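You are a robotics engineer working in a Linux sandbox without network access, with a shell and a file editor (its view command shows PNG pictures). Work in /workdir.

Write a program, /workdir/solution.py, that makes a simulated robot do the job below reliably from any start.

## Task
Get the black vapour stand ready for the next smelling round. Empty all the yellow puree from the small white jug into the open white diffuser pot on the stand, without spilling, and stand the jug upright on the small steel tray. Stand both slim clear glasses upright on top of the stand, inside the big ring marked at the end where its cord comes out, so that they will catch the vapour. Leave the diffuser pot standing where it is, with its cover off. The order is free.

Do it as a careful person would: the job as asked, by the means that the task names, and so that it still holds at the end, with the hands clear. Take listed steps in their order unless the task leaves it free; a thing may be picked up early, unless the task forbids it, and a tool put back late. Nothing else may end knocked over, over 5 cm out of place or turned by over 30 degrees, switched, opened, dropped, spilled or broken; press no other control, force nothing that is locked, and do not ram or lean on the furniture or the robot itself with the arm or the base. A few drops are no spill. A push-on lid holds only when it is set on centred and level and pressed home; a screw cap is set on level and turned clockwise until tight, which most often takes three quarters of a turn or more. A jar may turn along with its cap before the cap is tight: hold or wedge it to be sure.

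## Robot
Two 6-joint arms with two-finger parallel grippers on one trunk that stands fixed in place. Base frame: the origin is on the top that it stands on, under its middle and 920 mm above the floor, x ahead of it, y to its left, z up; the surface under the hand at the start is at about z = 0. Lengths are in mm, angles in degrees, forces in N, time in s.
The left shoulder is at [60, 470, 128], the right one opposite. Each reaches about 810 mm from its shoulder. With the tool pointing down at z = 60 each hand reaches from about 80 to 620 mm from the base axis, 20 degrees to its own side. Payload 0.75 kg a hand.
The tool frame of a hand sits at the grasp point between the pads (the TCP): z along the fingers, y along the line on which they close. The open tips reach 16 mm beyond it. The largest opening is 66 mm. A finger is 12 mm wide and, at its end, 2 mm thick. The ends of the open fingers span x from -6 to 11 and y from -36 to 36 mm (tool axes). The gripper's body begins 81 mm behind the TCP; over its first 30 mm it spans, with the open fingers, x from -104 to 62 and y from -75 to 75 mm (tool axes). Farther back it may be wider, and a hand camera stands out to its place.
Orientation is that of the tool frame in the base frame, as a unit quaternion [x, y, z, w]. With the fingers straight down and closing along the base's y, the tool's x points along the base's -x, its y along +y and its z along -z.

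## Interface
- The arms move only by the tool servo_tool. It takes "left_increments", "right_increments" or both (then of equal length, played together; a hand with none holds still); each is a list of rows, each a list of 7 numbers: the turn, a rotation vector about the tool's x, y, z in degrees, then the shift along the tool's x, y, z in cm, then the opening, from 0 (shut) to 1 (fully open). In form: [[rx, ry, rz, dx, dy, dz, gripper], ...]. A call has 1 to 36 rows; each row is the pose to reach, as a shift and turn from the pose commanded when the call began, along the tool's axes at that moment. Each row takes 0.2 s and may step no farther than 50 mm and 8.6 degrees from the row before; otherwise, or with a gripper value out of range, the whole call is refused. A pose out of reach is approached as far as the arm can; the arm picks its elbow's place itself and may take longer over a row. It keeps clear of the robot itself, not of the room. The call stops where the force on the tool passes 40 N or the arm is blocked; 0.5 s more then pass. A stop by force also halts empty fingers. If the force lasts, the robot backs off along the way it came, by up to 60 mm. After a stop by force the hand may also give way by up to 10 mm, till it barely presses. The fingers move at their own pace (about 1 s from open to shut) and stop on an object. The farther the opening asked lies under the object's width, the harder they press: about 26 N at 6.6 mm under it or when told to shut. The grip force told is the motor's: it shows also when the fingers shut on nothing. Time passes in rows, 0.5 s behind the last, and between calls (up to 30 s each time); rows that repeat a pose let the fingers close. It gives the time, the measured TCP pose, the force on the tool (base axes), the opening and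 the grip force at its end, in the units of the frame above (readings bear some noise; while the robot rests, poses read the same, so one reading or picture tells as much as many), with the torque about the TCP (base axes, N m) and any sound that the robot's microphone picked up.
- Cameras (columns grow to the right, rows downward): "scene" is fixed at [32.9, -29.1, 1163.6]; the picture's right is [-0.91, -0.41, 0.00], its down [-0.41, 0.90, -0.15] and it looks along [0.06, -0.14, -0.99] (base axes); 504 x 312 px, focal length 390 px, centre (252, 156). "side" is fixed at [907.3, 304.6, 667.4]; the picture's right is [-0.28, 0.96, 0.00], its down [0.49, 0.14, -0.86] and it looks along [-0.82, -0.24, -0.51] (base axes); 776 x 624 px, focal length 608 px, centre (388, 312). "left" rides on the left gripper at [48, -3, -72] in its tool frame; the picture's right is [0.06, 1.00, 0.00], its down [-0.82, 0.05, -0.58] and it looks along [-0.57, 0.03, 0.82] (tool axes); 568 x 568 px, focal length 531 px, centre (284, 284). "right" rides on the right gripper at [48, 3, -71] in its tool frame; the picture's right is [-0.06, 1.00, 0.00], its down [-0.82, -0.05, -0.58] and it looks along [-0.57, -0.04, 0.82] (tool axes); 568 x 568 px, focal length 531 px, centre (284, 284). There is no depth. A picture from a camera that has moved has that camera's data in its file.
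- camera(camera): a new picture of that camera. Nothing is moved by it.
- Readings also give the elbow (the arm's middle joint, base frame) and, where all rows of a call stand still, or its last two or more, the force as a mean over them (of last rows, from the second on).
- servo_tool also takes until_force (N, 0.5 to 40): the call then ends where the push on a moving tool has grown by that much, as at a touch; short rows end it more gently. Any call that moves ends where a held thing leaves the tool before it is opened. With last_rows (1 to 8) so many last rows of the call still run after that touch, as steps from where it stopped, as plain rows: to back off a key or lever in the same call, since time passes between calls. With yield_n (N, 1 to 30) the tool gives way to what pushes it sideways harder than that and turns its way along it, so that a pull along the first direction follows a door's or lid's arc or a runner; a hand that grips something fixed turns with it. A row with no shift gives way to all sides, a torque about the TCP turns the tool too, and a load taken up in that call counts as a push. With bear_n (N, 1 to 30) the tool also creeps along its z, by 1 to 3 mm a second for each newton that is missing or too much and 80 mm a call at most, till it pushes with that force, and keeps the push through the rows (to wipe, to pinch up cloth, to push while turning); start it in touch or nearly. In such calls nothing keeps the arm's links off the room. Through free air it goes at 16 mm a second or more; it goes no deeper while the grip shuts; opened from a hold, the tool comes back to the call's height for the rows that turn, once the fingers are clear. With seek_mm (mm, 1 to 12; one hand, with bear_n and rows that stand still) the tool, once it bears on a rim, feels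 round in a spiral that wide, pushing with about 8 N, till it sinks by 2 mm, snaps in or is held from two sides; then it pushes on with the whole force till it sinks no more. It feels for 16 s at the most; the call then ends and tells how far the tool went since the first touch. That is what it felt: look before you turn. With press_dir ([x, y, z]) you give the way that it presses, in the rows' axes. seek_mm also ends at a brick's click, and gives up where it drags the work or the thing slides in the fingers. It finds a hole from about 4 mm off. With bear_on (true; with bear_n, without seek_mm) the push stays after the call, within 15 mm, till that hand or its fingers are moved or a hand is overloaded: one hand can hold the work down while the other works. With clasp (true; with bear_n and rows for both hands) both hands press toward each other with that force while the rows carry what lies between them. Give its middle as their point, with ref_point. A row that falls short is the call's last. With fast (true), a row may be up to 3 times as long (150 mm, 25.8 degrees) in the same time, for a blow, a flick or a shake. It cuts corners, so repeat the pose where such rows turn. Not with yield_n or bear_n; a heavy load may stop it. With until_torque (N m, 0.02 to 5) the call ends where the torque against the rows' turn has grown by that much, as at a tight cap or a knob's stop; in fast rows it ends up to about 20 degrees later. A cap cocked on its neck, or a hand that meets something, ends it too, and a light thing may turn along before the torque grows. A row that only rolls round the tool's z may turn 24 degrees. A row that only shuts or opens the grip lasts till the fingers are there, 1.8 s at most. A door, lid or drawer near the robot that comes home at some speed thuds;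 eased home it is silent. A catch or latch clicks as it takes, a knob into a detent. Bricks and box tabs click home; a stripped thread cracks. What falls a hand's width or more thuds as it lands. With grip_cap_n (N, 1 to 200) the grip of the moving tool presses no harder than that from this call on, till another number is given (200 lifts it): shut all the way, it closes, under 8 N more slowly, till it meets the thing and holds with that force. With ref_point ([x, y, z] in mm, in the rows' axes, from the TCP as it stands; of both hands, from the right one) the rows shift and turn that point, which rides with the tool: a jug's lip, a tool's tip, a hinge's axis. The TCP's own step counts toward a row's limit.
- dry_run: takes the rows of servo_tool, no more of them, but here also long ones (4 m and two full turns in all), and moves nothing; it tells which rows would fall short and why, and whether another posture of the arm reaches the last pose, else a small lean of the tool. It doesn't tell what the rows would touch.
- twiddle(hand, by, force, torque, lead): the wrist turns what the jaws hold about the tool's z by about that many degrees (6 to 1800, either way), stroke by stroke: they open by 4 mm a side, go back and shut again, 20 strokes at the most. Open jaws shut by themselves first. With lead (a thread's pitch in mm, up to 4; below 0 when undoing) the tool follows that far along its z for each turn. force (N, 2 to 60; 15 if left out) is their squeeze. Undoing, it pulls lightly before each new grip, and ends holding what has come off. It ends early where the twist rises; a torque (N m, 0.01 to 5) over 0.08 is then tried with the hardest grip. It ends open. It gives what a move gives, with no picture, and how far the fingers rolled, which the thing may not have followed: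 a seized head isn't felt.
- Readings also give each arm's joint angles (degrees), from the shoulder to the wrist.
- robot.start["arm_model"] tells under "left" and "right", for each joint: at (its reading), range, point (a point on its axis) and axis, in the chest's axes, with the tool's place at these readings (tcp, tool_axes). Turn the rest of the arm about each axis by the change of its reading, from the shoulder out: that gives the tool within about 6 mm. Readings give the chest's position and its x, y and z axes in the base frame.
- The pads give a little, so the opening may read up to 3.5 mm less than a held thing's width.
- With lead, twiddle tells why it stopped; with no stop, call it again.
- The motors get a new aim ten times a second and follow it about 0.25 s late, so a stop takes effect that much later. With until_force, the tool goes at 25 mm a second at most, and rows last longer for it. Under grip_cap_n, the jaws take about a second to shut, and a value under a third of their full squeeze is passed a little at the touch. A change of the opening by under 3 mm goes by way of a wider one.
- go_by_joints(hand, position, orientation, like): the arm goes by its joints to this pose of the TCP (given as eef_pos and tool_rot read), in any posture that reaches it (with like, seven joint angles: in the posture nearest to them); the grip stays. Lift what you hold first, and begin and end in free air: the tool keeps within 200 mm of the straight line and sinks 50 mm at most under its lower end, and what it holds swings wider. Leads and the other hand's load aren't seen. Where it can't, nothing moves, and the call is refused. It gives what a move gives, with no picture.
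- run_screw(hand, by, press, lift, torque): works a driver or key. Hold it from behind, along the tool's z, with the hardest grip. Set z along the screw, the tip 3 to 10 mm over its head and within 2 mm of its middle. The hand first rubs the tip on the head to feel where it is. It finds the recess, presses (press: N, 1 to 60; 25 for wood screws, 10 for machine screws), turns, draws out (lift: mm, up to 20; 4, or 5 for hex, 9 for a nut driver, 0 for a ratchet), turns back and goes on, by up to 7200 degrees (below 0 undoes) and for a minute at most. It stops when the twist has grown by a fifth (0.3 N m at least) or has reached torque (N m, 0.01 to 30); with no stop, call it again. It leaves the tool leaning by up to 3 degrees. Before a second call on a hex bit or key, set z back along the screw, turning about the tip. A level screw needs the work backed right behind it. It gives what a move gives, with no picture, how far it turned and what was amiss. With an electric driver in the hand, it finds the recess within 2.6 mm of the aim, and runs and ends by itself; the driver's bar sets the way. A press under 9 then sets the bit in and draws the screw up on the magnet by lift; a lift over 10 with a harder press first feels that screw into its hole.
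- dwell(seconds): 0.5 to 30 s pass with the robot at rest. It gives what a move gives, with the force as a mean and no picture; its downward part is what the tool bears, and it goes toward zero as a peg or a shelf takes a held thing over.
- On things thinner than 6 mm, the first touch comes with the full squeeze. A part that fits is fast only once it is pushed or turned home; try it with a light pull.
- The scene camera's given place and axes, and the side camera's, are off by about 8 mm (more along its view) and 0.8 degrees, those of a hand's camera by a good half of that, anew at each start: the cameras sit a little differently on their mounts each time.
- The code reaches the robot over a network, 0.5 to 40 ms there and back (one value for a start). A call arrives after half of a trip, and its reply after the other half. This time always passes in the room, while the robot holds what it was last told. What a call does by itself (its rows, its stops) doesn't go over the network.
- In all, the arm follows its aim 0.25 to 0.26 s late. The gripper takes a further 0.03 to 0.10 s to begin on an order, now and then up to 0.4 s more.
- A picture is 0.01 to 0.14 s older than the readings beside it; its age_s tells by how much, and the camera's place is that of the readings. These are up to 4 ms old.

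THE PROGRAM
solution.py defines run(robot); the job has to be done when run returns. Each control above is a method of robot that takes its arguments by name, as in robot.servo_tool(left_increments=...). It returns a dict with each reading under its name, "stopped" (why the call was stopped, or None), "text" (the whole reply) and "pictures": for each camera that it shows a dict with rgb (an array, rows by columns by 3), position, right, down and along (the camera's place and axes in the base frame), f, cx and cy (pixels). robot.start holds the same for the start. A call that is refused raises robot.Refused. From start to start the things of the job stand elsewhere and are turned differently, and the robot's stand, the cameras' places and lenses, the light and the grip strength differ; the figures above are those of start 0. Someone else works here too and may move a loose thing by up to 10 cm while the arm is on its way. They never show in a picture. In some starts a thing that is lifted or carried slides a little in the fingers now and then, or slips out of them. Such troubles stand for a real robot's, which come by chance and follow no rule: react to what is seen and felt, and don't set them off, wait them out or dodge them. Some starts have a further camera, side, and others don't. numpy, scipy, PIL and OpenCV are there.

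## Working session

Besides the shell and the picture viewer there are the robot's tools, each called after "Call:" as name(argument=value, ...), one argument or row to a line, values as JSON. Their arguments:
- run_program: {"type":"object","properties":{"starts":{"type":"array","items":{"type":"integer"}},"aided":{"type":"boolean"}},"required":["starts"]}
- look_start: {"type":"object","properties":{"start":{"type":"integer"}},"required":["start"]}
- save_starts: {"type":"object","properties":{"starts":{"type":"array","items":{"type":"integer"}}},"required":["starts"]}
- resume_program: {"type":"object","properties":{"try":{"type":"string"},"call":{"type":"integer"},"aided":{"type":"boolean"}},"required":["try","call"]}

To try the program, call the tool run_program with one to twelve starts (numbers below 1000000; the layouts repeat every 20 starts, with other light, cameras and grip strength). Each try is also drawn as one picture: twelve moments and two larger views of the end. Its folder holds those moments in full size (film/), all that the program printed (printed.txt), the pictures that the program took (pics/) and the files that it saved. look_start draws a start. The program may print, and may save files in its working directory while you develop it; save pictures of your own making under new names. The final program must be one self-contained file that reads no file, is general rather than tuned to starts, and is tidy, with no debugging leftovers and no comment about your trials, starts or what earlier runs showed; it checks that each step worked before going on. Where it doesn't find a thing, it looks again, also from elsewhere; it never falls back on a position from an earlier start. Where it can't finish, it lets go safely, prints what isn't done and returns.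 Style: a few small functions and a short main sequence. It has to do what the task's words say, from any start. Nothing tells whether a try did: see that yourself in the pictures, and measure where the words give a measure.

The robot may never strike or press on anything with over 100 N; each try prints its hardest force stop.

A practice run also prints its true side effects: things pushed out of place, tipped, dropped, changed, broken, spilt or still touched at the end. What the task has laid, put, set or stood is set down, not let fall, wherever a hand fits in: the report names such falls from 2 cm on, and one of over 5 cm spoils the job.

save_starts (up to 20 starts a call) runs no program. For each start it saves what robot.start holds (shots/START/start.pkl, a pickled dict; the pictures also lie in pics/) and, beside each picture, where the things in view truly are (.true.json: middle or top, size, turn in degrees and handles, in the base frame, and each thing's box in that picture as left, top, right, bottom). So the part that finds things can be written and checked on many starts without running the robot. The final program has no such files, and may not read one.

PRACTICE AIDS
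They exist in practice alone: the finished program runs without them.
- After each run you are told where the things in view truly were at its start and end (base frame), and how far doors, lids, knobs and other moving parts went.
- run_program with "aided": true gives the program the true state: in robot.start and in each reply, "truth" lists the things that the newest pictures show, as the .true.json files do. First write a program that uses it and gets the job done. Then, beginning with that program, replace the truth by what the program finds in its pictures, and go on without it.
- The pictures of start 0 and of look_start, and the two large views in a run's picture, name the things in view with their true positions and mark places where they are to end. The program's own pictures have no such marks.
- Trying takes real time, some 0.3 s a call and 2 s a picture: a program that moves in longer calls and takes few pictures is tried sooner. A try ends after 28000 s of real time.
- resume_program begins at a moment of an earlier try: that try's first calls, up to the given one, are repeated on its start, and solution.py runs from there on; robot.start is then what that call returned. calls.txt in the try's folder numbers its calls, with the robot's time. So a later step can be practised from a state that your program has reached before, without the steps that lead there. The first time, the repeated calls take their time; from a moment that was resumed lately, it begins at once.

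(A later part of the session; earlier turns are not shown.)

View /workdir/v/end.png

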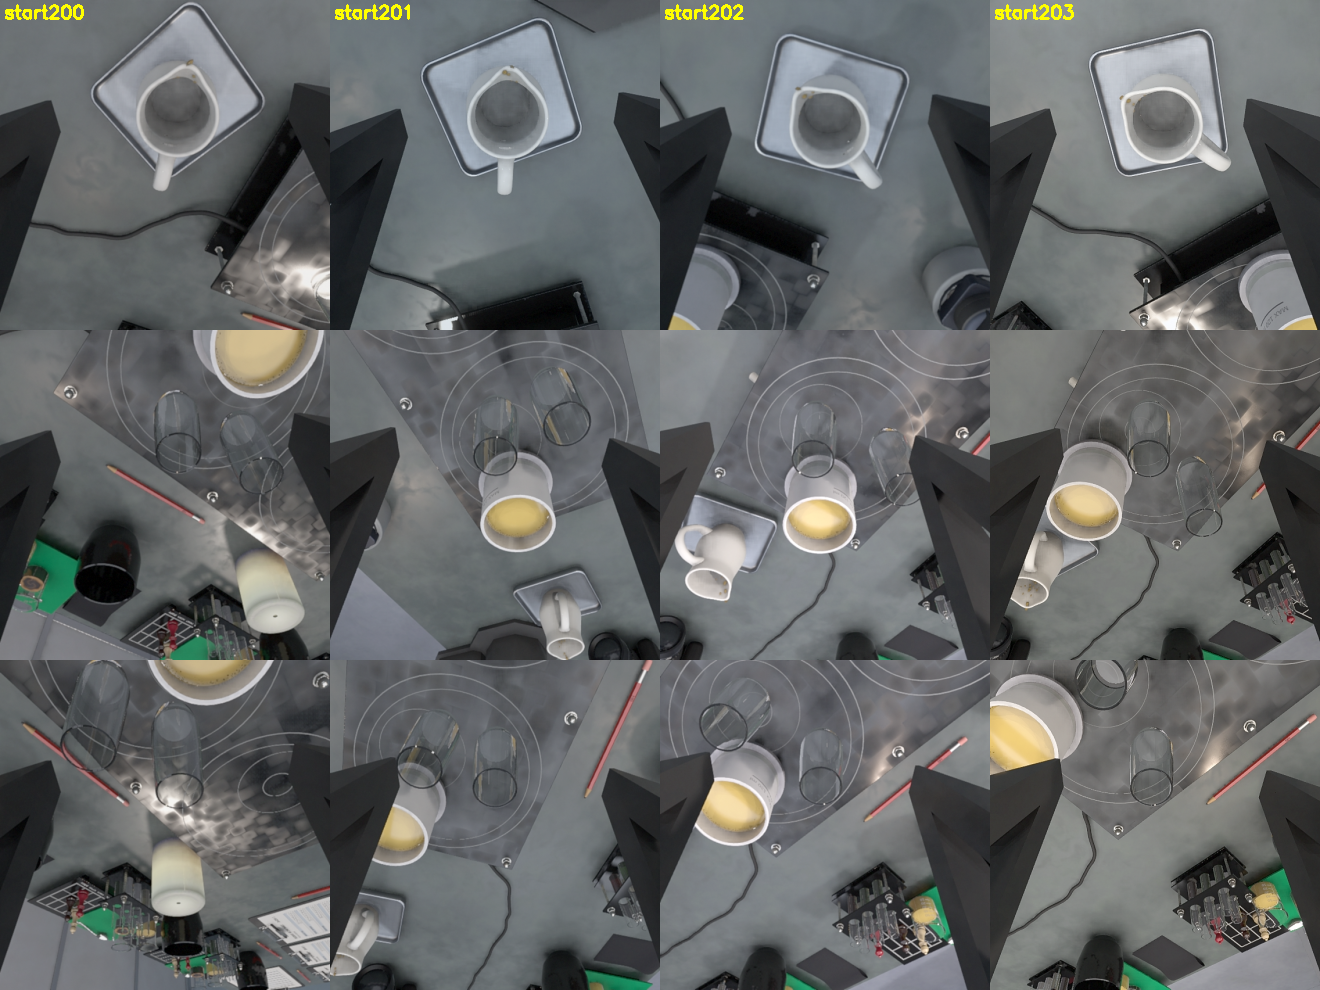

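Call:
run_program(
  starts=[204,205,206,207],
)

```text
start 204: the program ran to its end; ended at 311 s after 259 calls; force stops 0; side effects: none; picture: runs/027_start204/film.png
truly, at the start (base frame, mm): milk jug middle [56.0, -119.0, 50.0], turned 161.0 degrees; mist diffuser middle [356.0, 13.0, 114.0], turned -64.0 degrees; catch tray top [256.0, -149.0, 4.0], turned 68.0 degrees; aroma glass middle [88.0, 17.0, 49.0], turned 2.0 degrees; second vapour ring top [296.0, 73.0, 75.0], turned -90.0 degrees; aroma glass middle [89.0, 96.0, 49.0], turned -54.0 degrees; black photo camera middle [275.0, -518.0, 56.0], turned -165.0 degrees; diffuser cover middle [480.0, 380.0, 52.0], turned -90.0 degrees; pencil middle [280.0, 675.0, 4.0], turned -2.0 degrees; pear juice test tube middle [592.0, 437.0, 54.0], turned -92.0 degrees; water test tube middle [591.0, 409.0, 54.0], turned -92.0 degrees; water test tube middle [590.0, 382.0, 54.0], turned -92.0 degrees; black vapour stand cord middle [456.0, -436.0, -48.0]; black vapour stand middle [296.0, 180.0, 43.0], turned -90.0 degrees; water test tube middle [607.0, -474.0, 54.0], turned -91.0 degrees; black tasting cup middle [585.0, 556.0, 50.0], turned -90.0 degrees
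truly, at the end (base frame, mm): milk jug middle [246.0, -135.0, 54.0], turned 121.0 degrees; mist diffuser middle [356.0, 13.0, 114.0], turned -64.0 degrees; catch tray top [256.0, -149.0, 4.0], turned 68.0 degrees; aroma glass middle [312.0, 117.0, 124.0], turned 32.0 degrees; second vapour ring top [296.0, 73.0, 75.0], turned -90.0 degrees; aroma glass middle [250.0, 81.0, 124.0], turned -45.0 degrees; black photo camera middle [275.0, -518.0, 56.0], turned -165.0 degrees; diffuser cover middle [480.0, 380.0, 52.0], turned -90.0 degrees; pencil middle [280.0, 675.0, 4.0], turned -2.0 degrees; pear juice test tube middle [592.0, 437.0, 54.0], turned -92.0 degrees; black vapour stand cord middle [456.0, -436.0, -48.0]; water test tube middle [591.0, 409.0, 54.0], turned -92.0 degrees; water test tube middle [607.0, -474.0, 54.0], turned -91.0 degrees; pear juice test tube middle [607.0, -446.0, 54.0], turned -91.0 degrees; water test tube middle [606.0, -501.0, 54.0], turned -91.0 degrees; black vapour stand middle [296.0, 180.0, 43.0], turned -90.0 degrees
truly, parts that move: first mist switch turns from 0 (shut) to 50 (open) degrees: -0 at the start, -0 to -0 on the way, -0 at the end; second mist switch turns from 0 (shut) to 50 (open) degrees: -0 at the start, -0 to -0 on the way, -0 at the end
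All done.

start 205: the program ran to its end; ended at 305 s after 254 calls; force stops 0; side effects: none; picture: runs/027_start205/film.png
truly, at the start (base frame, mm): milk jug middle [95.0, -235.0, 50.0], turned 134.0 degrees; mist diffuser middle [302.0, 153.0, 114.0], turned 146.0 degrees; catch tray top [261.0, -219.0, 4.0], turned 177.0 degrees; aroma glass middle [103.0, 28.0, 49.0], turned -72.0 degrees; second vapour ring top [296.0, 73.0, 75.0], turned -90.0 degrees; aroma glass middle [31.0, 112.0, 49.0], turned 115.0 degrees; black photo camera middle [275.0, -518.0, 56.0], turned -165.0 degrees; diffuser cover middle [480.0, 380.0, 52.0], turned -90.0 degrees; first mist switch middle [187.0, 280.0, 30.0], turned to -0.0 degrees (shut 0.0, open 50.0); pencil middle [280.0, 675.0, 4.0], turned -2.0 degrees; pear juice test tube middle [592.0, 437.0, 54.0], turned -92.0 degrees; water test tube middle [591.0, 409.0, 54.0], turned -92.0 degrees; black vapour stand middle [296.0, 180.0, 43.0], turned -90.0 degrees; water test tube middle [590.0, 382.0, 54.0], turned -92.0 degrees; black vapour stand cord middle [456.0, -436.0, -48.0]; water test tube middle [607.0, -474.0, 54.0], turned -91.0 degrees
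truly, at the end (base frame, mm): milk jug middle [252.0, -204.0, 54.0], turned 131.0 degrees; mist diffuser middle [302.0, 153.0, 114.0], turned 146.0 degrees; aroma glass middle [342.0, 85.0, 124.0], turned -81.0 degrees; second vapour ring top [296.0, 73.0, 75.0], turned -90.0 degrees; aroma glass middle [250.0, 64.0, 124.0], turned 125.0 degrees; black photo camera middle [275.0, -518.0, 56.0], turned -165.0 degrees; diffuser cover middle [480.0, 380.0, 52.0], turned -90.0 degrees; first mist switch middle [187.0, 280.0, 30.0], turned to -0.0 degrees (shut 0.0, open 50.0); pencil middle [280.0, 675.0, 4.0], turned -2.0 degrees; pear juice test tube middle [592.0, 437.0, 54.0], turned -92.0 degrees; water test tube middle [591.0, 409.0, 54.0], turned -92.0 degrees; water test tube middle [590.0, 382.0, 54.0], turned -92.0 degrees; black vapour stand cord middle [456.0, -436.0, -48.0]; black tasting cup middle [585.0, 556.0, 50.0], turned -90.0 degrees; water test tube middle [607.0, -474.0, 54.0], turned -91.0 degrees; water test tube middle [606.0, -501.0, 54.0], turned -91.0 degrees
truly, parts that move: first mist switch turns from 0 (shut) to 50 (open) degrees: -0 at the start, -0 to -0 on the way, -0 at the end; second mist switch turns from 0 (shut) to 50 (open) degrees: -0 at the start, -0 to -0 on the way, -0 at the end
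All done.

start 206: the program ran to its end; ended at 369 s after 302 calls; force stops 0; side effects: none; picture: runs/027_start206/film.png
truly, at the start (base frame, mm): milk jug middle [135.0, -265.0, 50.0], turned -97.0 degrees; mist diffuser middle [295.0, -41.0, 114.0], turned 112.0 degrees; catch tray top [260.0, -260.0, 4.0], turned -90.0 degrees; aroma glass middle [149.0, -74.0, 49.0], turned 101.0 degrees; second vapour ring top [296.0, -27.0, 75.0], turned -90.0 degrees; aroma glass middle [133.0, 128.0, 49.0], turned -111.0 degrees; pencil middle [280.0, 575.0, 4.0], turned -2.0 degrees; diffuser cover middle [480.0, 280.0, 52.0], turned -90.0 degrees; black tasting cup middle [585.0, 456.0, 50.0], turned -90.0 degrees; grinder catch tray middle [260.0, -260.0, 7.0], turned -90.0 degrees; judge 3 score sheet middle [321.0, 725.0, 3.0]; judge 3 clipboard middle [330.0, 725.0, 7.0], turned -89.0 degrees; pear juice test tube middle [592.0, 337.0, 54.0], turned -92.0 degrees; water test tube middle [591.0, 309.0, 54.0], turned -92.0 degrees; cherry juice test tube middle [615.0, 336.0, 54.0], turned -92.0 degrees; judge 3 clipboard clip middle [450.0, 727.0, 8.0], turned to 1.2 degrees (shut 0.0, open 34.0)
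truly, at the end (base frame, mm): milk jug middle [254.0, -244.0, 54.0], turned 110.0 degrees; mist diffuser middle [295.0, -41.0, 114.0], turned 112.0 degrees; catch tray top [260.0, -260.0, 4.0], turned -90.0 degrees; aroma glass middle [224.0, -19.0, 124.0], turned 114.0 degrees; aroma glass middle [276.0, 34.0, 124.0], turned 0.0 degrees; black photo camera middle [275.0, -618.0, 56.0], turned -165.0 degrees; pencil middle [280.0, 575.0, 4.0], turned -2.0 degrees; diffuser cover middle [480.0, 280.0, 52.0], turned -90.0 degrees; grinder catch tray middle [260.0, -260.0, 7.0], turned -90.0 degrees; black tasting cup middle [585.0, 456.0, 50.0], turned -90.0 degrees; judge 3 score sheet middle [321.0, 725.0, 3.0]; pear juice test tube middle [592.0, 337.0, 54.0], turned -92.0 degrees; black vapour stand cord middle [456.0, -536.0, -48.0]; judge 3 clipboard middle [330.0, 725.0, 7.0], turned -89.0 degrees; pear juice test tube middle [607.0, -546.0, 54.0], turned -91.0 degrees; water test tube middle [591.0, 309.0, 54.0], turned -92.0 degrees
truly, parts that move: judge 3 clipboard clip turns from 0 (shut) to 34 (open) degrees: 1.2 at the start, 1.2 to 1.2 on the way, 1.2 at the end; second mist switch turns from 0 (shut) to 50 (open) degrees: -0 at the start, -0 to -0 on the way, -0 at the end; first mist switch turns from 0 (shut) to 50 (open) degrees: -0 at the start, -0 to -0 on the way, -0 at the end
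All done.

start 207: the program ran to its end; ended at 367 s after 303 calls; force stops 0; side effects: none; picture: runs/027_start207/film.png
truly, at the start (base frame, mm): milk jug middle [43.0, 239.0, 50.0], turned -99.0 degrees; mist diffuser middle [-150.0, 129.0, 114.0], turned 121.0 degrees; catch tray top [-157.0, 366.0, 4.0], turned 169.0 degrees; aroma glass middle [10.0, 135.0, 49.0], turned 140.0 degrees; second vapour ring top [-196.0, 77.0, 75.0], turned 90.0 degrees; aroma glass middle [98.0, 70.0, 49.0], turned -67.0 degrees
truly, at the end (base frame, mm): milk jug middle [-171.0, 354.0, 54.0], turned -126.0 degrees; mist diffuser middle [-150.0, 129.0, 114.0], turned 121.0 degrees; catch tray top [-157.0, 366.0, 4.0], turned 169.0 degrees; aroma glass middle [-183.0, 50.0, 124.0], turned 131.0 degrees; second vapour ring top [-196.0, 77.0, 75.0], turned 90.0 degrees; aroma glass middle [-236.0, 103.0, 124.0], turned -116.0 degrees
truly, parts that move: second mist switch turns from 0 (shut) to 50 (open) degrees: -0 at the start, -0 to -0 on the way, -0 at the end; first mist switch turns from 0 (shut) to 50 (open) degrees: -0 at the start, -0 to -0 on the way, -0 at the end
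All done.
```

Call:
run_program(
  starts=[208,209,210,211],
)

```text
start 208: the program ran to its end; ended at 339 s after 272 calls; force stops 0; side effects: none; picture: runs/028_start208/film.png
truly, at the start (base frame, mm): milk jug middle [86.0, -180.0, 50.0], turned -135.0 degrees; mist diffuser middle [263.0, 169.0, 114.0], turned -152.0 degrees; catch tray top [259.0, -122.0, 4.0], turned -112.0 degrees; aroma glass middle [69.0, 106.0, 49.0], turned -176.0 degrees; second vapour ring top [296.0, 123.0, 75.0], turned -90.0 degrees; aroma glass middle [-3.0, 246.0, 49.0], turned 146.0 degrees; black photo camera middle [275.0, -468.0, 56.0], turned -165.0 degrees; diffuser cover middle [480.0, 430.0, 52.0], turned -90.0 degrees; first mist switch middle [187.0, 330.0, 30.0], turned to -0.0 degrees (shut 0.0, open 50.0); black vapour stand middle [296.0, 230.0, 43.0], turned -90.0 degrees; water test tube middle [591.0, 459.0, 54.0], turned -92.0 degrees; pear juice test tube middle [592.0, 487.0, 54.0], turned -92.0 degrees; water test tube middle [590.0, 432.0, 54.0], turned -92.0 degrees; water test tube middle [606.0, -451.0, 54.0], turned -91.0 degrees; water test tube middle [607.0, -424.0, 54.0], turned -91.0 degrees; pencil middle [280.0, 725.0, 4.0], turned -2.0 degrees
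truly, at the end (base frame, mm): milk jug middle [245.0, -111.0, 54.0], turned 141.0 degrees; mist diffuser middle [263.0, 169.0, 114.0], turned -152.0 degrees; aroma glass middle [265.0, 85.0, 124.0], turned -167.0 degrees; second vapour ring top [296.0, 123.0, 75.0], turned -90.0 degrees; aroma glass middle [343.0, 116.0, 124.0], turned -125.0 degrees; black photo camera middle [275.0, -468.0, 56.0], turned -165.0 degrees; diffuser cover middle [480.0, 430.0, 52.0], turned -90.0 degrees; first mist switch middle [187.0, 330.0, 30.0], turned to -0.0 degrees (shut 0.0, open 50.0); black vapour stand middle [296.0, 230.0, 43.0], turned -90.0 degrees; water test tube middle [591.0, 459.0, 54.0], turned -92.0 degrees; water test tube middle [590.0, 432.0, 54.0], turned -92.0 degrees; pear juice test tube middle [592.0, 487.0, 54.0], turned -92.0 degrees; water test tube middle [606.0, -451.0, 54.0], turned -91.0 degrees; water test tube middle [607.0, -424.0, 54.0], turned -91.0 degrees; black vapour stand cord middle [456.0, -386.0, -48.0]; pear juice test tube middle [607.0, -396.0, 54.0], turned -91.0 degrees
truly, parts that move: first mist switch turns from 0 (shut) to 50 (open) degrees: -0 at the start, -0 to -0 on the way, -0 at the end; second mist switch turns from 0 (shut) to 50 (open) degrees: -0 at the start, -0 to -0 on the way, -0 at the end
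All done.

start 209: the program ran to its end; ended at 370 s after 307 calls; force stops 0; side effects: none; picture: runs/028_start209/film.png
truly, at the start (base frame, mm): milk jug middle [151.0, -268.0, 50.0], turned -88.0 degrees; mist diffuser middle [288.0, 58.0, 114.0], turned -42.0 degrees; catch tray top [272.0, -256.0, 4.0], turned 93.0 degrees; aroma glass middle [98.0, 60.0, 49.0], turned -79.0 degrees; second vapour ring top [296.0, 23.0, 75.0], turned -90.0 degrees; aroma glass middle [136.0, 218.0, 49.0], turned 111.0 degrees; black photo camera middle [275.0, -568.0, 56.0], turned -165.0 degrees; diffuser cover middle [480.0, 330.0, 52.0], turned -90.0 degrees; pencil middle [280.0, 625.0, 4.0], turned -2.0 degrees; grinder catch tray middle [272.0, -256.0, 7.0], turned 93.0 degrees; black tasting cup middle [585.0, 506.0, 50.0], turned -90.0 degrees; black vapour stand cord middle [456.0, -486.0, -48.0]; pear juice test tube middle [592.0, 387.0, 54.0], turned -92.0 degrees; pear juice test tube middle [607.0, -496.0, 54.0], turned -91.0 degrees; water test tube middle [607.0, -524.0, 54.0], turned -91.0 degrees; water test tube middle [591.0, 359.0, 54.0], turned -92.0 degrees
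truly, at the end (base frame, mm): milk jug middle [273.0, -243.0, 54.0], turned 111.0 degrees; mist diffuser middle [288.0, 58.0, 114.0], turned -42.0 degrees; aroma glass middle [357.0, 37.0, 124.0], turned -9.0 degrees; second vapour ring top [296.0, 23.0, 75.0], turned -90.0 degrees; aroma glass middle [278.0, -11.0, 124.0], turned 61.0 degrees; black photo camera middle [275.0, -568.0, 56.0], turned -165.0 degrees; diffuser cover middle [480.0, 330.0, 52.0], turned -90.0 degrees; pencil middle [280.0, 625.0, 4.0], turned -2.0 degrees; grinder catch tray middle [272.0, -256.0, 7.0], turned 93.0 degrees; black vapour stand cord middle [456.0, -486.0, -48.0]; black tasting cup middle [585.0, 506.0, 50.0], turned -90.0 degrees; pear juice test tube middle [592.0, 387.0, 54.0], turned -92.0 degrees; pear juice test tube middle [607.0, -496.0, 54.0], turned -91.0 degrees; water test tube middle [607.0, -524.0, 54.0], turned -91.0 degrees; water test tube middle [591.0, 359.0, 54.0], turned -92.0 degrees; water test tube middle [606.0, -551.0, 54.0], turned -91.0 degrees
truly, parts that move: first mist switch turns from 0 (shut) to 50 (open) degrees: -0 at the start, -0 to -0 on the way, -0 at the end; second mist switch turns from 0 (shut) to 50 (open) degrees: -0 at the start, -0 to -0 on the way, -0 at the end
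All done.

start 210: the program ran to its end; ended at 369 s after 298 calls; force stops 0; side effects: none; picture: runs/028_start210/film.png
truly, at the start (base frame, mm): milk jug middle [94.0, -262.0, 50.0], turned 176.0 degrees; mist diffuser middle [296.0, 16.0, 114.0], turned 76.0 degrees; catch tray top [260.0, -210.0, 4.0], turned -90.0 degrees; aroma glass middle [139.0, 3.0, 49.0], turned 151.0 degrees; second vapour ring top [296.0, 23.0, 75.0], turned -90.0 degrees; aroma glass middle [27.0, 174.0, 49.0], turned -105.0 degrees; black photo camera middle [275.0, -568.0, 56.0], turned -165.0 degrees; diffuser cover middle [480.0, 330.0, 52.0], turned -90.0 degrees; pencil middle [280.0, 625.0, 4.0], turned -2.0 degrees; black tasting cup middle [585.0, 506.0, 50.0], turned -90.0 degrees; black vapour stand cord middle [456.0, -486.0, -48.0]; pear juice test tube middle [592.0, 387.0, 54.0], turned -92.0 degrees; pear juice test tube middle [607.0, -496.0, 54.0], turned -91.0 degrees; water test tube middle [591.0, 359.0, 54.0], turned -92.0 degrees; grinder catch tray middle [260.0, -210.0, 7.0], turned -90.0 degrees; water test tube middle [607.0, -524.0, 54.0], turned -91.0 degrees
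truly, at the end (base frame, mm): milk jug middle [258.0, -194.0, 54.0], turned 104.0 degrees; mist diffuser middle [296.0, 16.0, 114.0], turned 76.0 degrees; catch tray top [260.0, -210.0, 4.0], turned -90.0 degrees; aroma glass middle [254.0, 73.0, 124.0], turned 141.0 degrees; aroma glass middle [335.0, 73.0, 124.0], turned -135.0 degrees; black photo camera middle [275.0, -568.0, 56.0], turned -165.0 degrees; diffuser cover middle [480.0, 330.0, 52.0], turned -90.0 degrees; pencil middle [280.0, 625.0, 4.0], turned -2.0 degrees; black tasting cup middle [585.0, 506.0, 50.0], turned -90.0 degrees; black vapour stand cord middle [456.0, -486.0, -48.0]; pear juice test tube middle [592.0, 387.0, 54.0], turned -92.0 degrees; pear juice test tube middle [607.0, -496.0, 54.0], turned -91.0 degrees; water test tube middle [607.0, -524.0, 54.0], turned -91.0 degrees; water test tube middle [591.0, 359.0, 54.0], turned -92.0 degrees; water test tube middle [606.0, -551.0, 54.0], turned -91.0 degrees; water test tube middle [590.0, 332.0, 54.0], turned -92.0 degrees
truly, parts that move: second mist switch turns from 0 (shut) to 50 (open) degrees: -0 at the start, -0 to -0 on the way, -0 at the end; first mist switch turns from 0 (shut) to 50 (open) degrees: -0 at the start, -0 to -0 on the way, -0 at the end
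All done.

start 211: the program ran to its end; ended at 307 s after 262 calls; force stops 0; side effects: none; picture: runs/028_start211/film.png
truly, at the start (base frame, mm): milk jug middle [38.0, -167.0, 50.0], turned -64.0 degrees; mist diffuser middle [289.0, 99.0, 114.0], turned -2.0 degrees; catch tray top [230.0, -220.0, 4.0], turned -122.0 degrees; aroma glass middle [49.0, 88.0, 49.0], turned 7.0 degrees; second vapour ring top [296.0, 23.0, 75.0], turned -90.0 degrees; aroma glass middle [142.0, 173.0, 49.0], turned 143.0 degrees; black photo camera middle [275.0, -568.0, 56.0], turned -165.0 degrees; diffuser cover middle [480.0, 330.0, 52.0], turned -90.0 degrees; pencil middle [280.0, 625.0, 4.0], turned -2.0 degrees; first mist switch middle [187.0, 230.0, 30.0], turned to -0.0 degrees (shut 0.0, open 50.0); black tasting cup middle [585.0, 506.0, 50.0], turned -90.0 degrees; pear juice test tube middle [592.0, 387.0, 54.0], turned -92.0 degrees; black vapour stand cord middle [456.0, -486.0, -48.0]; pear juice test tube middle [607.0, -496.0, 54.0], turned -91.0 degrees; water test tube middle [591.0, 359.0, 54.0], turned -92.0 degrees; grinder catch tray middle [230.0, -220.0, 7.0], turned -122.0 degrees
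truly, at the end (base frame, mm): milk jug middle [246.0, -212.0, 54.0], turned 8.0 degrees; mist diffuser middle [289.0, 99.0, 114.0], turned -2.0 degrees; aroma glass middle [249.0, 32.0, 124.0], turned 56.0 degrees; second vapour ring top [296.0, 23.0, 75.0], turned -90.0 degrees; aroma glass middle [341.0, 34.0, 124.0], turned 133.0 degrees; black photo camera middle [275.0, -568.0, 56.0], turned -165.0 degrees; diffuser cover middle [480.0, 330.0, 52.0], turned -90.0 degrees; pencil middle [280.0, 625.0, 4.0], turned -2.0 degrees; black vapour stand cord middle [456.0, -486.0, -48.0]; pear juice test tube middle [607.0, -496.0, 54.0], turned -91.0 degrees; black tasting cup middle [585.0, 506.0, 50.0], turned -90.0 degrees; first mist switch middle [187.0, 230.0, 30.0], turned to -0.0 degrees (shut 0.0, open 50.0); water test tube middle [607.0, -524.0, 54.0], turned -91.0 degrees; pear juice test tube middle [592.0, 387.0, 54.0], turned -92.0 degrees; water test tube middle [606.0, -551.0, 54.0], turned -91.0 degrees; water test tube middle [591.0, 359.0, 54.0], turned -92.0 degrees
truly, parts that move: first mist switch turns from 0 (shut) to 50 (open) degrees: -0 at the start, -0 to -0 on the way, -0 at the end; second mist switch turns from 0 (shut) to 50 (open) degrees: -0 at the start, -0 to -0 on the way, -0 at the end
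All done.
```

```bash
cd /workdir && md5sum solution.py && wc -l solution.py && cat endv.py && ls && python3 endv.py 27 && cp v/end.png v/end27.png && python3 endv.py 28 && cp v/end.png v/end28.png
```

```text
cfa3e24b9105a3891da410ac72db7d99  solution.py
1289 solution.py
import sys,glob,cv2,numpy as np,os
rows=[]
for d in sorted(glob.glob('/workdir/runs/%03d_*'%int(sys.argv[1]))):
    fs=sorted([f for f in glob.glob(d+'/pics/*.png') if 'left' in f or 'right' in f],key=lambda f:int(os.path.basename(f).split('_')[0]))[-3:]
    ims=[cv2.resize((255*(cv2.imread(f)/255.)**.7).astype(np.uint8),(330,330),interpolation=cv2.INTER_AREA) for f in fs]
    cv2.putText(ims[0],d.split('_')[-1],(4,18),0,.6,(0,255,255),2); rows.append(np.vstack(ims))
cv2.imwrite('/workdir/v/end.png',np.hstack(rows))
C.pkl
V.pkl
__pycache__
base.pkl
brief.sh
build.sh
cal5.py
cal6.py
calib.py
dbg.py
dev.py
endv.py
fake.py
ff.pkl
fing2.py
gset.py
guard.npy
heldglass.pkl
hfit.py
inhand.py
ji.txt
jt.py
lay.py
lg.sh
ly.txt
mkres.py
mont.py
mot.py
moved.py
obs.pkl
old
ov.py
p1_geometry.py
p2_room.py
p3_vision.py
p4_arm.py
p5_job.py
pics
plan.py
prof.py
runs
shots
sol.py
solution.py
start0
sub.py
t1.py
t10.py
t11.py
t12.py
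t13.py
t14.py
t15.py
t16.py
t2.py
t20.py
t21.py
t22.py
t23.py
t24.py
t25.py
t26.py
t27.py
t28.py
t29.py
t3.py
t30.py
t4.py
t5.py
t6.py
t7.py
t8.py
t9.py
v
vis.py
```

View /workdir/v/end27.png

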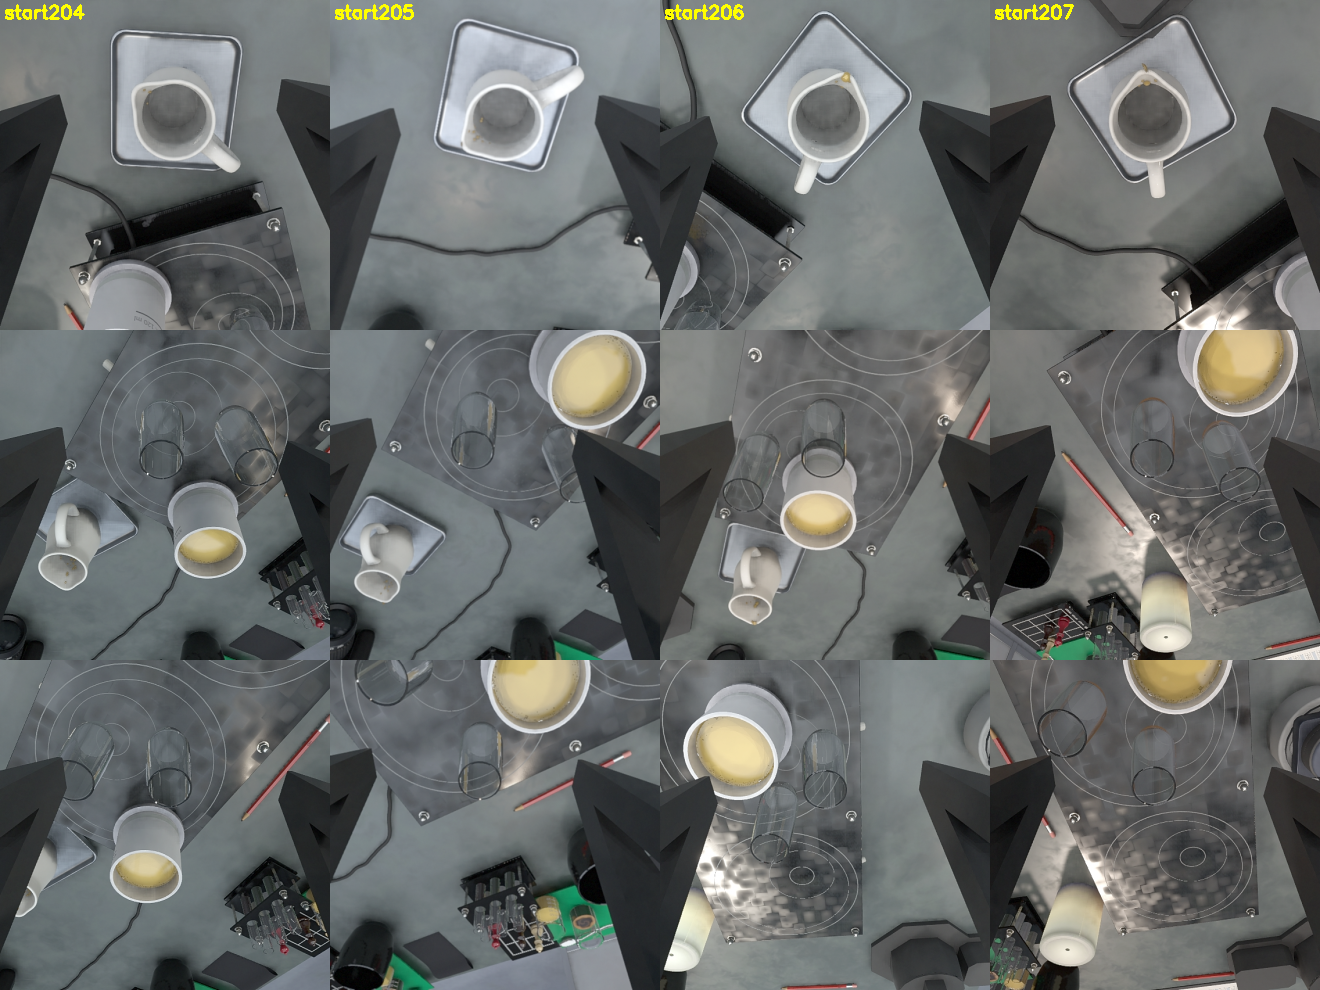

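View /workdir/v/end28.png

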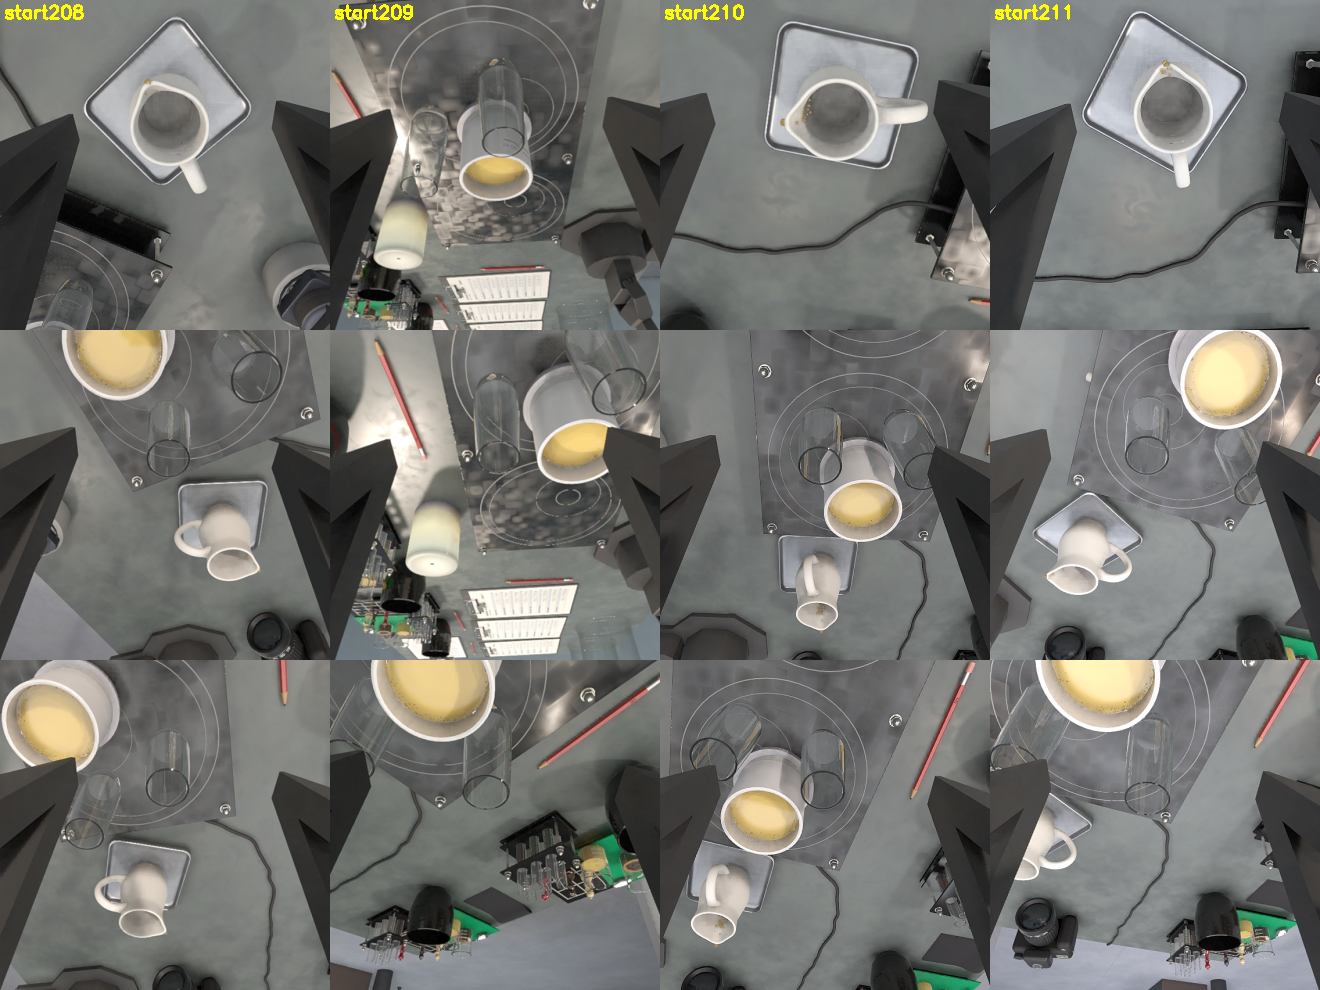

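```bash
cd /workdir && ls runs | tail -20 && ls runs/028_* | head -40 && cat brief.sh
```

```text
021_start126
022_start126
023_start126
024_start126
025_start12
025_start126
025_start37
025_start47
026_start200
026_start201
026_start202
026_start203
027_start204
027_start205
027_start206
027_start207
028_start208
028_start209
028_start210
028_start211
runs/028_start208:
calls.txt
film
film.png
pics
printed.txt
solution.py

runs/028_start209:
calls.txt
film
film.png
pics
printed.txt
solution.py

runs/028_start210:
calls.txt
film
film.png
pics
printed.txt
solution.py

runs/028_start211:
calls.txt
film
film.png
pics
printed.txt
solution.py
#!/bin/bash
# brief.sh RUN : troubles and events of all starts of a run
for d in /workdir/runs/$(printf %03d $1)_start*; do echo "== $(basename $d)"; sed -E 's/ +/ /g' $d/printed.txt | grep -E "^(empty|stand|find|get|All|Not|Trace)|STOPPED|TEXT|> turn_jug|Error" | cut -c1-170 | uniq -c | head -${N:-14}; done
```

View /workdir/runs/028_start209/film.png

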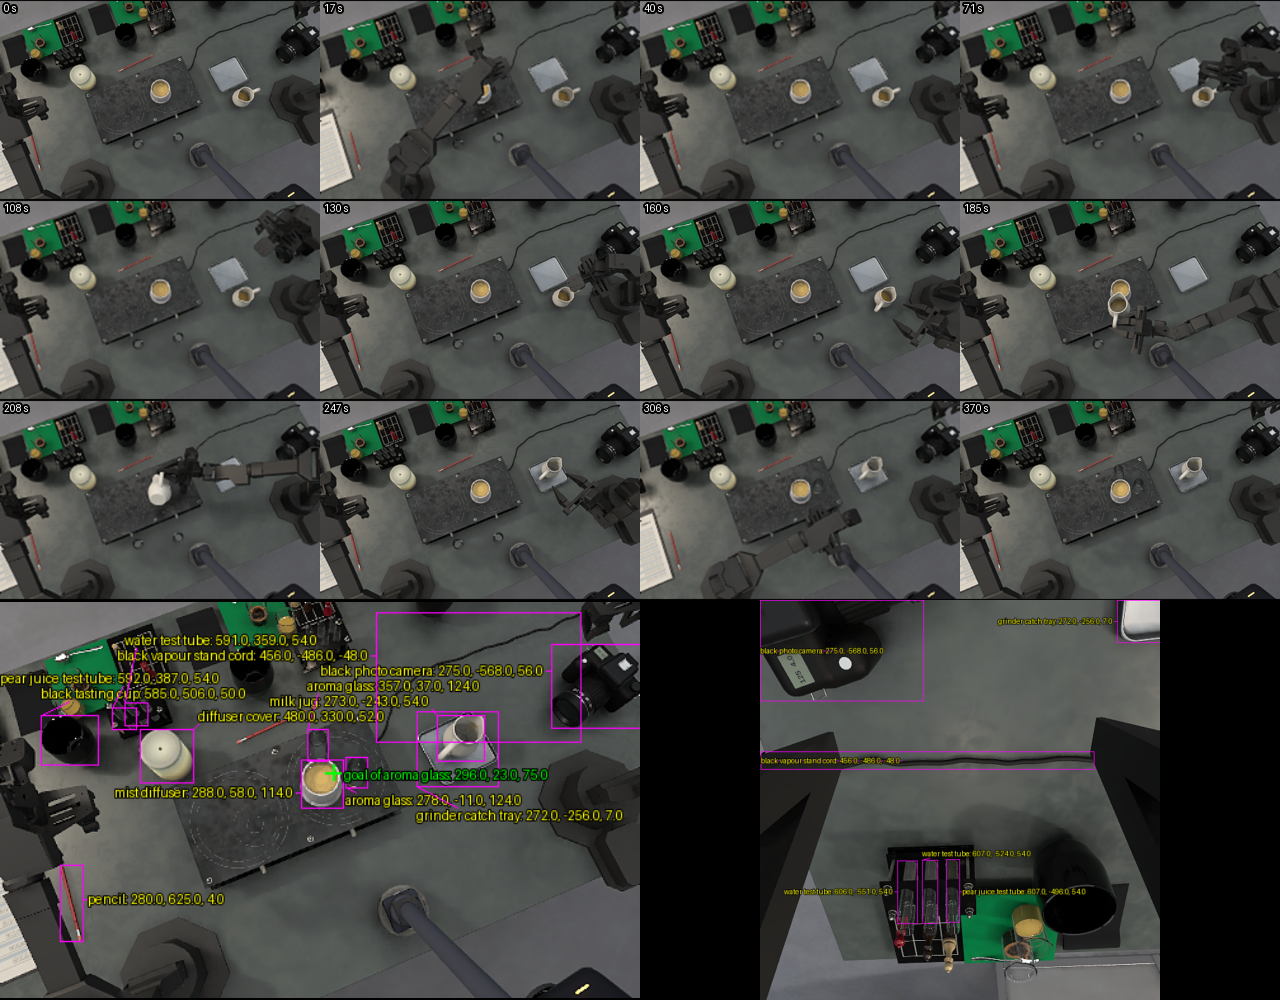

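Call:
run_program(
  starts=[212,213,214,215],
)

```text
start 212: the program ran to its end; ended at 2087 s after 1862 calls; force stops 0; side effects: milk jug tipped; spilled 35 ml or g; something was spilt; picture: runs/029_start212/film.png
truly, at the start (base frame, mm): milk jug middle [99.0, -167.0, 50.0], turned 73.0 degrees; mist diffuser middle [244.0, 140.0, 114.0], turned -37.0 degrees; catch tray top [253.0, -181.0, 4.0], turned 176.0 degrees; aroma glass middle [67.0, 86.0, 49.0], turned -72.0 degrees; second vapour ring top [296.0, 123.0, 75.0], turned -90.0 degrees; aroma glass middle [137.0, 297.0, 49.0], turned 103.0 degrees; black photo camera middle [275.0, -468.0, 56.0], turned -165.0 degrees; diffuser cover middle [480.0, 430.0, 52.0], turned -90.0 degrees; black vapour stand middle [296.0, 230.0, 43.0], turned -90.0 degrees; water test tube middle [591.0, 459.0, 54.0], turned -92.0 degrees; pear juice test tube middle [592.0, 487.0, 54.0], turned -92.0 degrees; water test tube middle [590.0, 432.0, 54.0], turned -92.0 degrees; water test tube middle [606.0, -451.0, 54.0], turned -91.0 degrees; pencil middle [280.0, 725.0, 4.0], turned -2.0 degrees; water test tube middle [607.0, -424.0, 54.0], turned -91.0 degrees; black vapour stand cord middle [456.0, -386.0, -48.0]
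truly, at the end (base frame, mm): milk jug middle [304.0, -134.0, 35.0], turned 32.0 degrees; mist diffuser middle [244.0, 140.0, 114.0], turned -37.0 degrees; catch tray top [256.0, -182.0, 4.0], turned 175.0 degrees; aroma glass middle [294.0, 76.0, 124.0], turned -36.0 degrees; second vapour ring top [296.0, 123.0, 75.0], turned -90.0 degrees; aroma glass middle [325.0, 156.0, 124.0], turned 150.0 degrees; black photo camera middle [275.0, -468.0, 56.0], turned -165.0 degrees; diffuser cover middle [480.0, 430.0, 52.0], turned -90.0 degrees; black vapour stand middle [296.0, 230.0, 43.0], turned -90.0 degrees; water test tube middle [591.0, 459.0, 54.0], turned -92.0 degrees; water test tube middle [590.0, 432.0, 54.0], turned -92.0 degrees; pear juice test tube middle [592.0, 487.0, 54.0], turned -92.0 degrees; water test tube middle [606.0, -451.0, 54.0], turned -91.0 degrees; water test tube middle [607.0, -424.0, 54.0], turned -91.0 degrees; black vapour stand cord middle [456.0, -386.0, -48.0]; pear juice test tube middle [607.0, -396.0, 54.0], turned -91.0 degrees
truly, parts that move: second mist switch turns from 0 (shut) to 50 (open) degrees: -0 at the start, -0 to -0 on the way, -0 at the end; first mist switch turns from 0 (shut) to 50 (open) degrees: -0 at the start, -0 to -0 on the way, -0 at the end
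empty the jug and stand it on the tray: the jug was not seen
empty the jug and stand it on the tray: the jug was not seen
empty the jug and stand it on the tray: the jug was not seen
empty the jug and stand it on the tray: the jug was not seen
empty the jug and stand it on the tray: the jug was not seen
empty the jug and stand it on the tray: the jug was not seen
empty the jug and stand it on the tray: the jug was not seen
empty the jug and stand it on the tray: the jug was not seen
empty the jug and stand it on the tray: the jug was not seen
Not done: empty the jug and stand it on the tray

start 213: the program ran to its end; ended at 340 s after 268 calls; force stops 0; side effects: none; picture: runs/029_start213/film.png
truly, at the start (base frame, mm): milk jug middle [9.0, -302.0, 50.0], turned 8.0 degrees; mist diffuser middle [254.0, -132.0, 114.0], turned -141.0 degrees; catch tray top [266.0, -516.0, 4.0], turned -178.0 degrees; aroma glass middle [-2.0, -165.0, 49.0], turned 156.0 degrees; second vapour ring top [296.0, -177.0, 75.0], turned -90.0 degrees; aroma glass middle [75.0, -66.0, 49.0], turned 165.0 degrees; pencil middle [280.0, 425.0, 4.0], turned -2.0 degrees; judge 3 score sheet middle [321.0, 575.0, 3.0]; judge 3 clipboard middle [330.0, 575.0, 7.0], turned -89.0 degrees; judge 3 clipboard clip middle [450.0, 577.0, 8.0], turned to 1.2 degrees (shut 0.0, open 34.0); water test tube middle [590.0, 503.0, 54.0], turned -88.0 degrees; water test tube middle [589.0, 531.0, 54.0], turned -88.0 degrees; pear juice test tube middle [588.0, 558.0, 54.0], turned -88.0 degrees; lime syrup test tube middle [613.0, 504.0, 54.0], turned -88.0 degrees; lime syrup test tube middle [612.0, 531.0, 54.0], turned -88.0 degrees; cherry juice test tube middle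 [611.0, 559.0, 54.0], turned -88.0 degrees
truly, at the end (base frame, mm): milk jug middle [282.0, -509.0, 54.0], turned 23.0 degrees; mist diffuser middle [254.0, -132.0, 114.0], turned -141.0 degrees; catch tray top [266.0, -516.0, 4.0], turned -178.0 degrees; aroma glass middle [266.0, -214.0, 124.0], turned 146.0 degrees; second vapour ring top [296.0, -177.0, 75.0], turned -90.0 degrees; aroma glass middle [337.0, -152.0, 124.0], turned 156.0 degrees; grinder catch tray middle [266.0, -516.0, 7.0], turned -178.0 degrees; pencil middle [280.0, 425.0, 4.0], turned -2.0 degrees; judge 3 score sheet middle [321.0, 575.0, 3.0]; judge 3 clipboard middle [330.0, 575.0, 7.0], turned -89.0 degrees; judge 3 clipboard clip middle [450.0, 577.0, 8.0], turned to 1.2 degrees (shut 0.0, open 34.0); water test tube middle [590.0, 503.0, 54.0], turned -88.0 degrees; water test tube middle [589.0, 531.0, 54.0], turned -88.0 degrees; pear juice test tube middle [588.0, 558.0, 54.0], turned -88.0 degrees; lime syrup test tube middle [613.0, 504.0, 54.0], turned -88.0 degrees; lime syrup test tube middle [612.0, 531.0, 54.0], turned -88.0 degrees
truly, parts that move: judge 3 clipboard clip turns from 0 (shut) to 34 (open) degrees: 1.2 at the start, 1.2 to 1.2 on the way, 1.2 at the end; second mist switch turns from 0 (shut) to 50 (open) degrees: -0 at the start, -0 to -0 on the way, -0 at the end; first mist switch turns from 0 (shut) to 50 (open) degrees: -0 at the start, -0 to -0 on the way, -0 at the end
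All done.

start 214: the program ran to its end; ended at 328 s after 269 calls; force stops 0; side effects: none; picture: runs/029_start214/film.png
truly, at the start (base frame, mm): milk jug middle [23.0, -179.0, 50.0], turned -102.0 degrees; mist diffuser middle [285.0, -9.0, 114.0], turned -130.0 degrees; catch tray top [247.0, -232.0, 4.0], turned -176.0 degrees; aroma glass middle [15.0, 102.0, 49.0], turned 82.0 degrees; second vapour ring top [296.0, 23.0, 75.0], turned -90.0 degrees; aroma glass middle [55.0, 165.0, 49.0], turned 162.0 degrees; black photo camera middle [275.0, -568.0, 56.0], turned -165.0 degrees; diffuser cover middle [480.0, 330.0, 52.0], turned -90.0 degrees; pencil middle [280.0, 625.0, 4.0], turned -2.0 degrees; black tasting cup middle [585.0, 506.0, 50.0], turned -90.0 degrees; grinder catch tray middle [247.0, -232.0, 7.0], turned -176.0 degrees; black vapour stand cord middle [456.0, -486.0, -48.0]; pear juice test tube middle [592.0, 387.0, 54.0], turned -92.0 degrees; pear juice test tube middle [607.0, -496.0, 54.0], turned -91.0 degrees; water test tube middle [591.0, 359.0, 54.0], turned -92.0 degrees; water test tube middle [607.0, -524.0, 54.0], turned -91.0 degrees
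truly, at the end (base frame, mm): milk jug middle [237.0, -220.0, 54.0], turned 131.0 degrees; mist diffuser middle [285.0, -9.0, 114.0], turned -130.0 degrees; catch tray top [247.0, -232.0, 4.0], turned -176.0 degrees; aroma glass middle [313.0, 67.0, 124.0], turned 131.0 degrees; second vapour ring top [296.0, 23.0, 75.0], turned -90.0 degrees; aroma glass middle [243.0, 57.0, 124.0], turned 51.0 degrees; black photo camera middle [275.0, -568.0, 56.0], turned -165.0 degrees; diffuser cover middle [480.0, 330.0, 52.0], turned -90.0 degrees; grinder catch tray middle [247.0, -232.0, 7.0], turned -176.0 degrees; black vapour stand cord middle [456.0, -486.0, -48.0]; pear juice test tube middle [607.0, -496.0, 54.0], turned -91.0 degrees; water test tube middle [607.0, -524.0, 54.0], turned -91.0 degrees; water test tube middle [606.0, -551.0, 54.0], turned -91.0 degrees; cherry juice test tube middle [630.0, -497.0, 54.0], turned -91.0 degrees; lime syrup test tube middle [629.0, -524.0, 54.0], turned -91.0 degrees; lime syrup test tube middle [629.0, -552.0, 54.0], turned -91.0 degrees
truly, parts that move: first mist switch turns from 0 (shut) to 50 (open) degrees: -0 at the start, -0 to -0 on the way, -0 at the end; second mist switch turns from 0 (shut) to 50 (open) degrees: -0 at the start, -0 to -0 on the way, -0 at the end
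All done.

start 215: the program ran to its end; ended at 297 s after 247 calls; force stops 0; side effects: none; picture: runs/029_start215/film.png
truly, at the start (base frame, mm): milk jug middle [3.0, -153.0, 50.0], turned -62.0 degrees; mist diffuser middle [345.0, 43.0, 114.0], turned -177.0 degrees; catch tray top [256.0, -237.0, 4.0], turned -87.0 degrees; aroma glass middle [143.0, 108.0, 49.0], turned 22.0 degrees; second vapour ring top [296.0, 23.0, 75.0], turned -90.0 degrees; aroma glass middle [91.0, 226.0, 49.0], turned -127.0 degrees; black photo camera middle [275.0, -568.0, 56.0], turned -165.0 degrees; diffuser cover middle [480.0, 330.0, 52.0], turned -90.0 degrees; pencil middle [280.0, 625.0, 4.0], turned -2.0 degrees; grinder catch tray middle [256.0, -237.0, 7.0], turned -87.0 degrees; black tasting cup middle [585.0, 506.0, 50.0], turned -90.0 degrees; black vapour stand cord middle [456.0, -486.0, -48.0]; pear juice test tube middle [592.0, 387.0, 54.0], turned -92.0 degrees; pear juice test tube middle [607.0, -496.0, 54.0], turned -91.0 degrees; water test tube middle [607.0, -524.0, 54.0], turned -91.0 degrees; water test tube middle [591.0, 359.0, 54.0], turned -92.0 degrees
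truly, at the end (base frame, mm): milk jug middle [252.0, -251.0, 54.0], turned -96.0 degrees; mist diffuser middle [345.0, 43.0, 114.0], turned -177.0 degrees; aroma glass middle [265.0, 62.0, 124.0], turned 52.0 degrees; second vapour ring top [296.0, 23.0, 75.0], turned -90.0 degrees; aroma glass middle [254.0, 1.0, 124.0], turned -155.0 degrees; black photo camera middle [275.0, -568.0, 56.0], turned -165.0 degrees; diffuser cover middle [480.0, 330.0, 52.0], turned -90.0 degrees; pencil middle [280.0, 625.0, 4.0], turned -2.0 degrees; black tasting cup middle [585.0, 506.0, 50.0], turned -90.0 degrees; grinder catch tray middle [256.0, -237.0, 7.0], turned -87.0 degrees; pear juice test tube middle [592.0, 387.0, 54.0], turned -92.0 degrees; black vapour stand cord middle [456.0, -486.0, -48.0]; pear juice test tube middle [607.0, -496.0, 54.0], turned -91.0 degrees; water test tube middle [591.0, 359.0, 54.0], turned -92.0 degrees; water test tube middle [607.0, -524.0, 54.0], turned -91.0 degrees; water test tube middle [606.0, -551.0, 54.0], turned -91.0 degrees
truly, parts that move: second mist switch turns from 0 (shut) to 50 (open) degrees: -0 at the start, -0 to -0 on the way, -0 at the end; first mist switch turns from 0 (shut) to 50 (open) degrees: -0 at the start, -0 to -0 on the way, -0 at the end
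All done.
```

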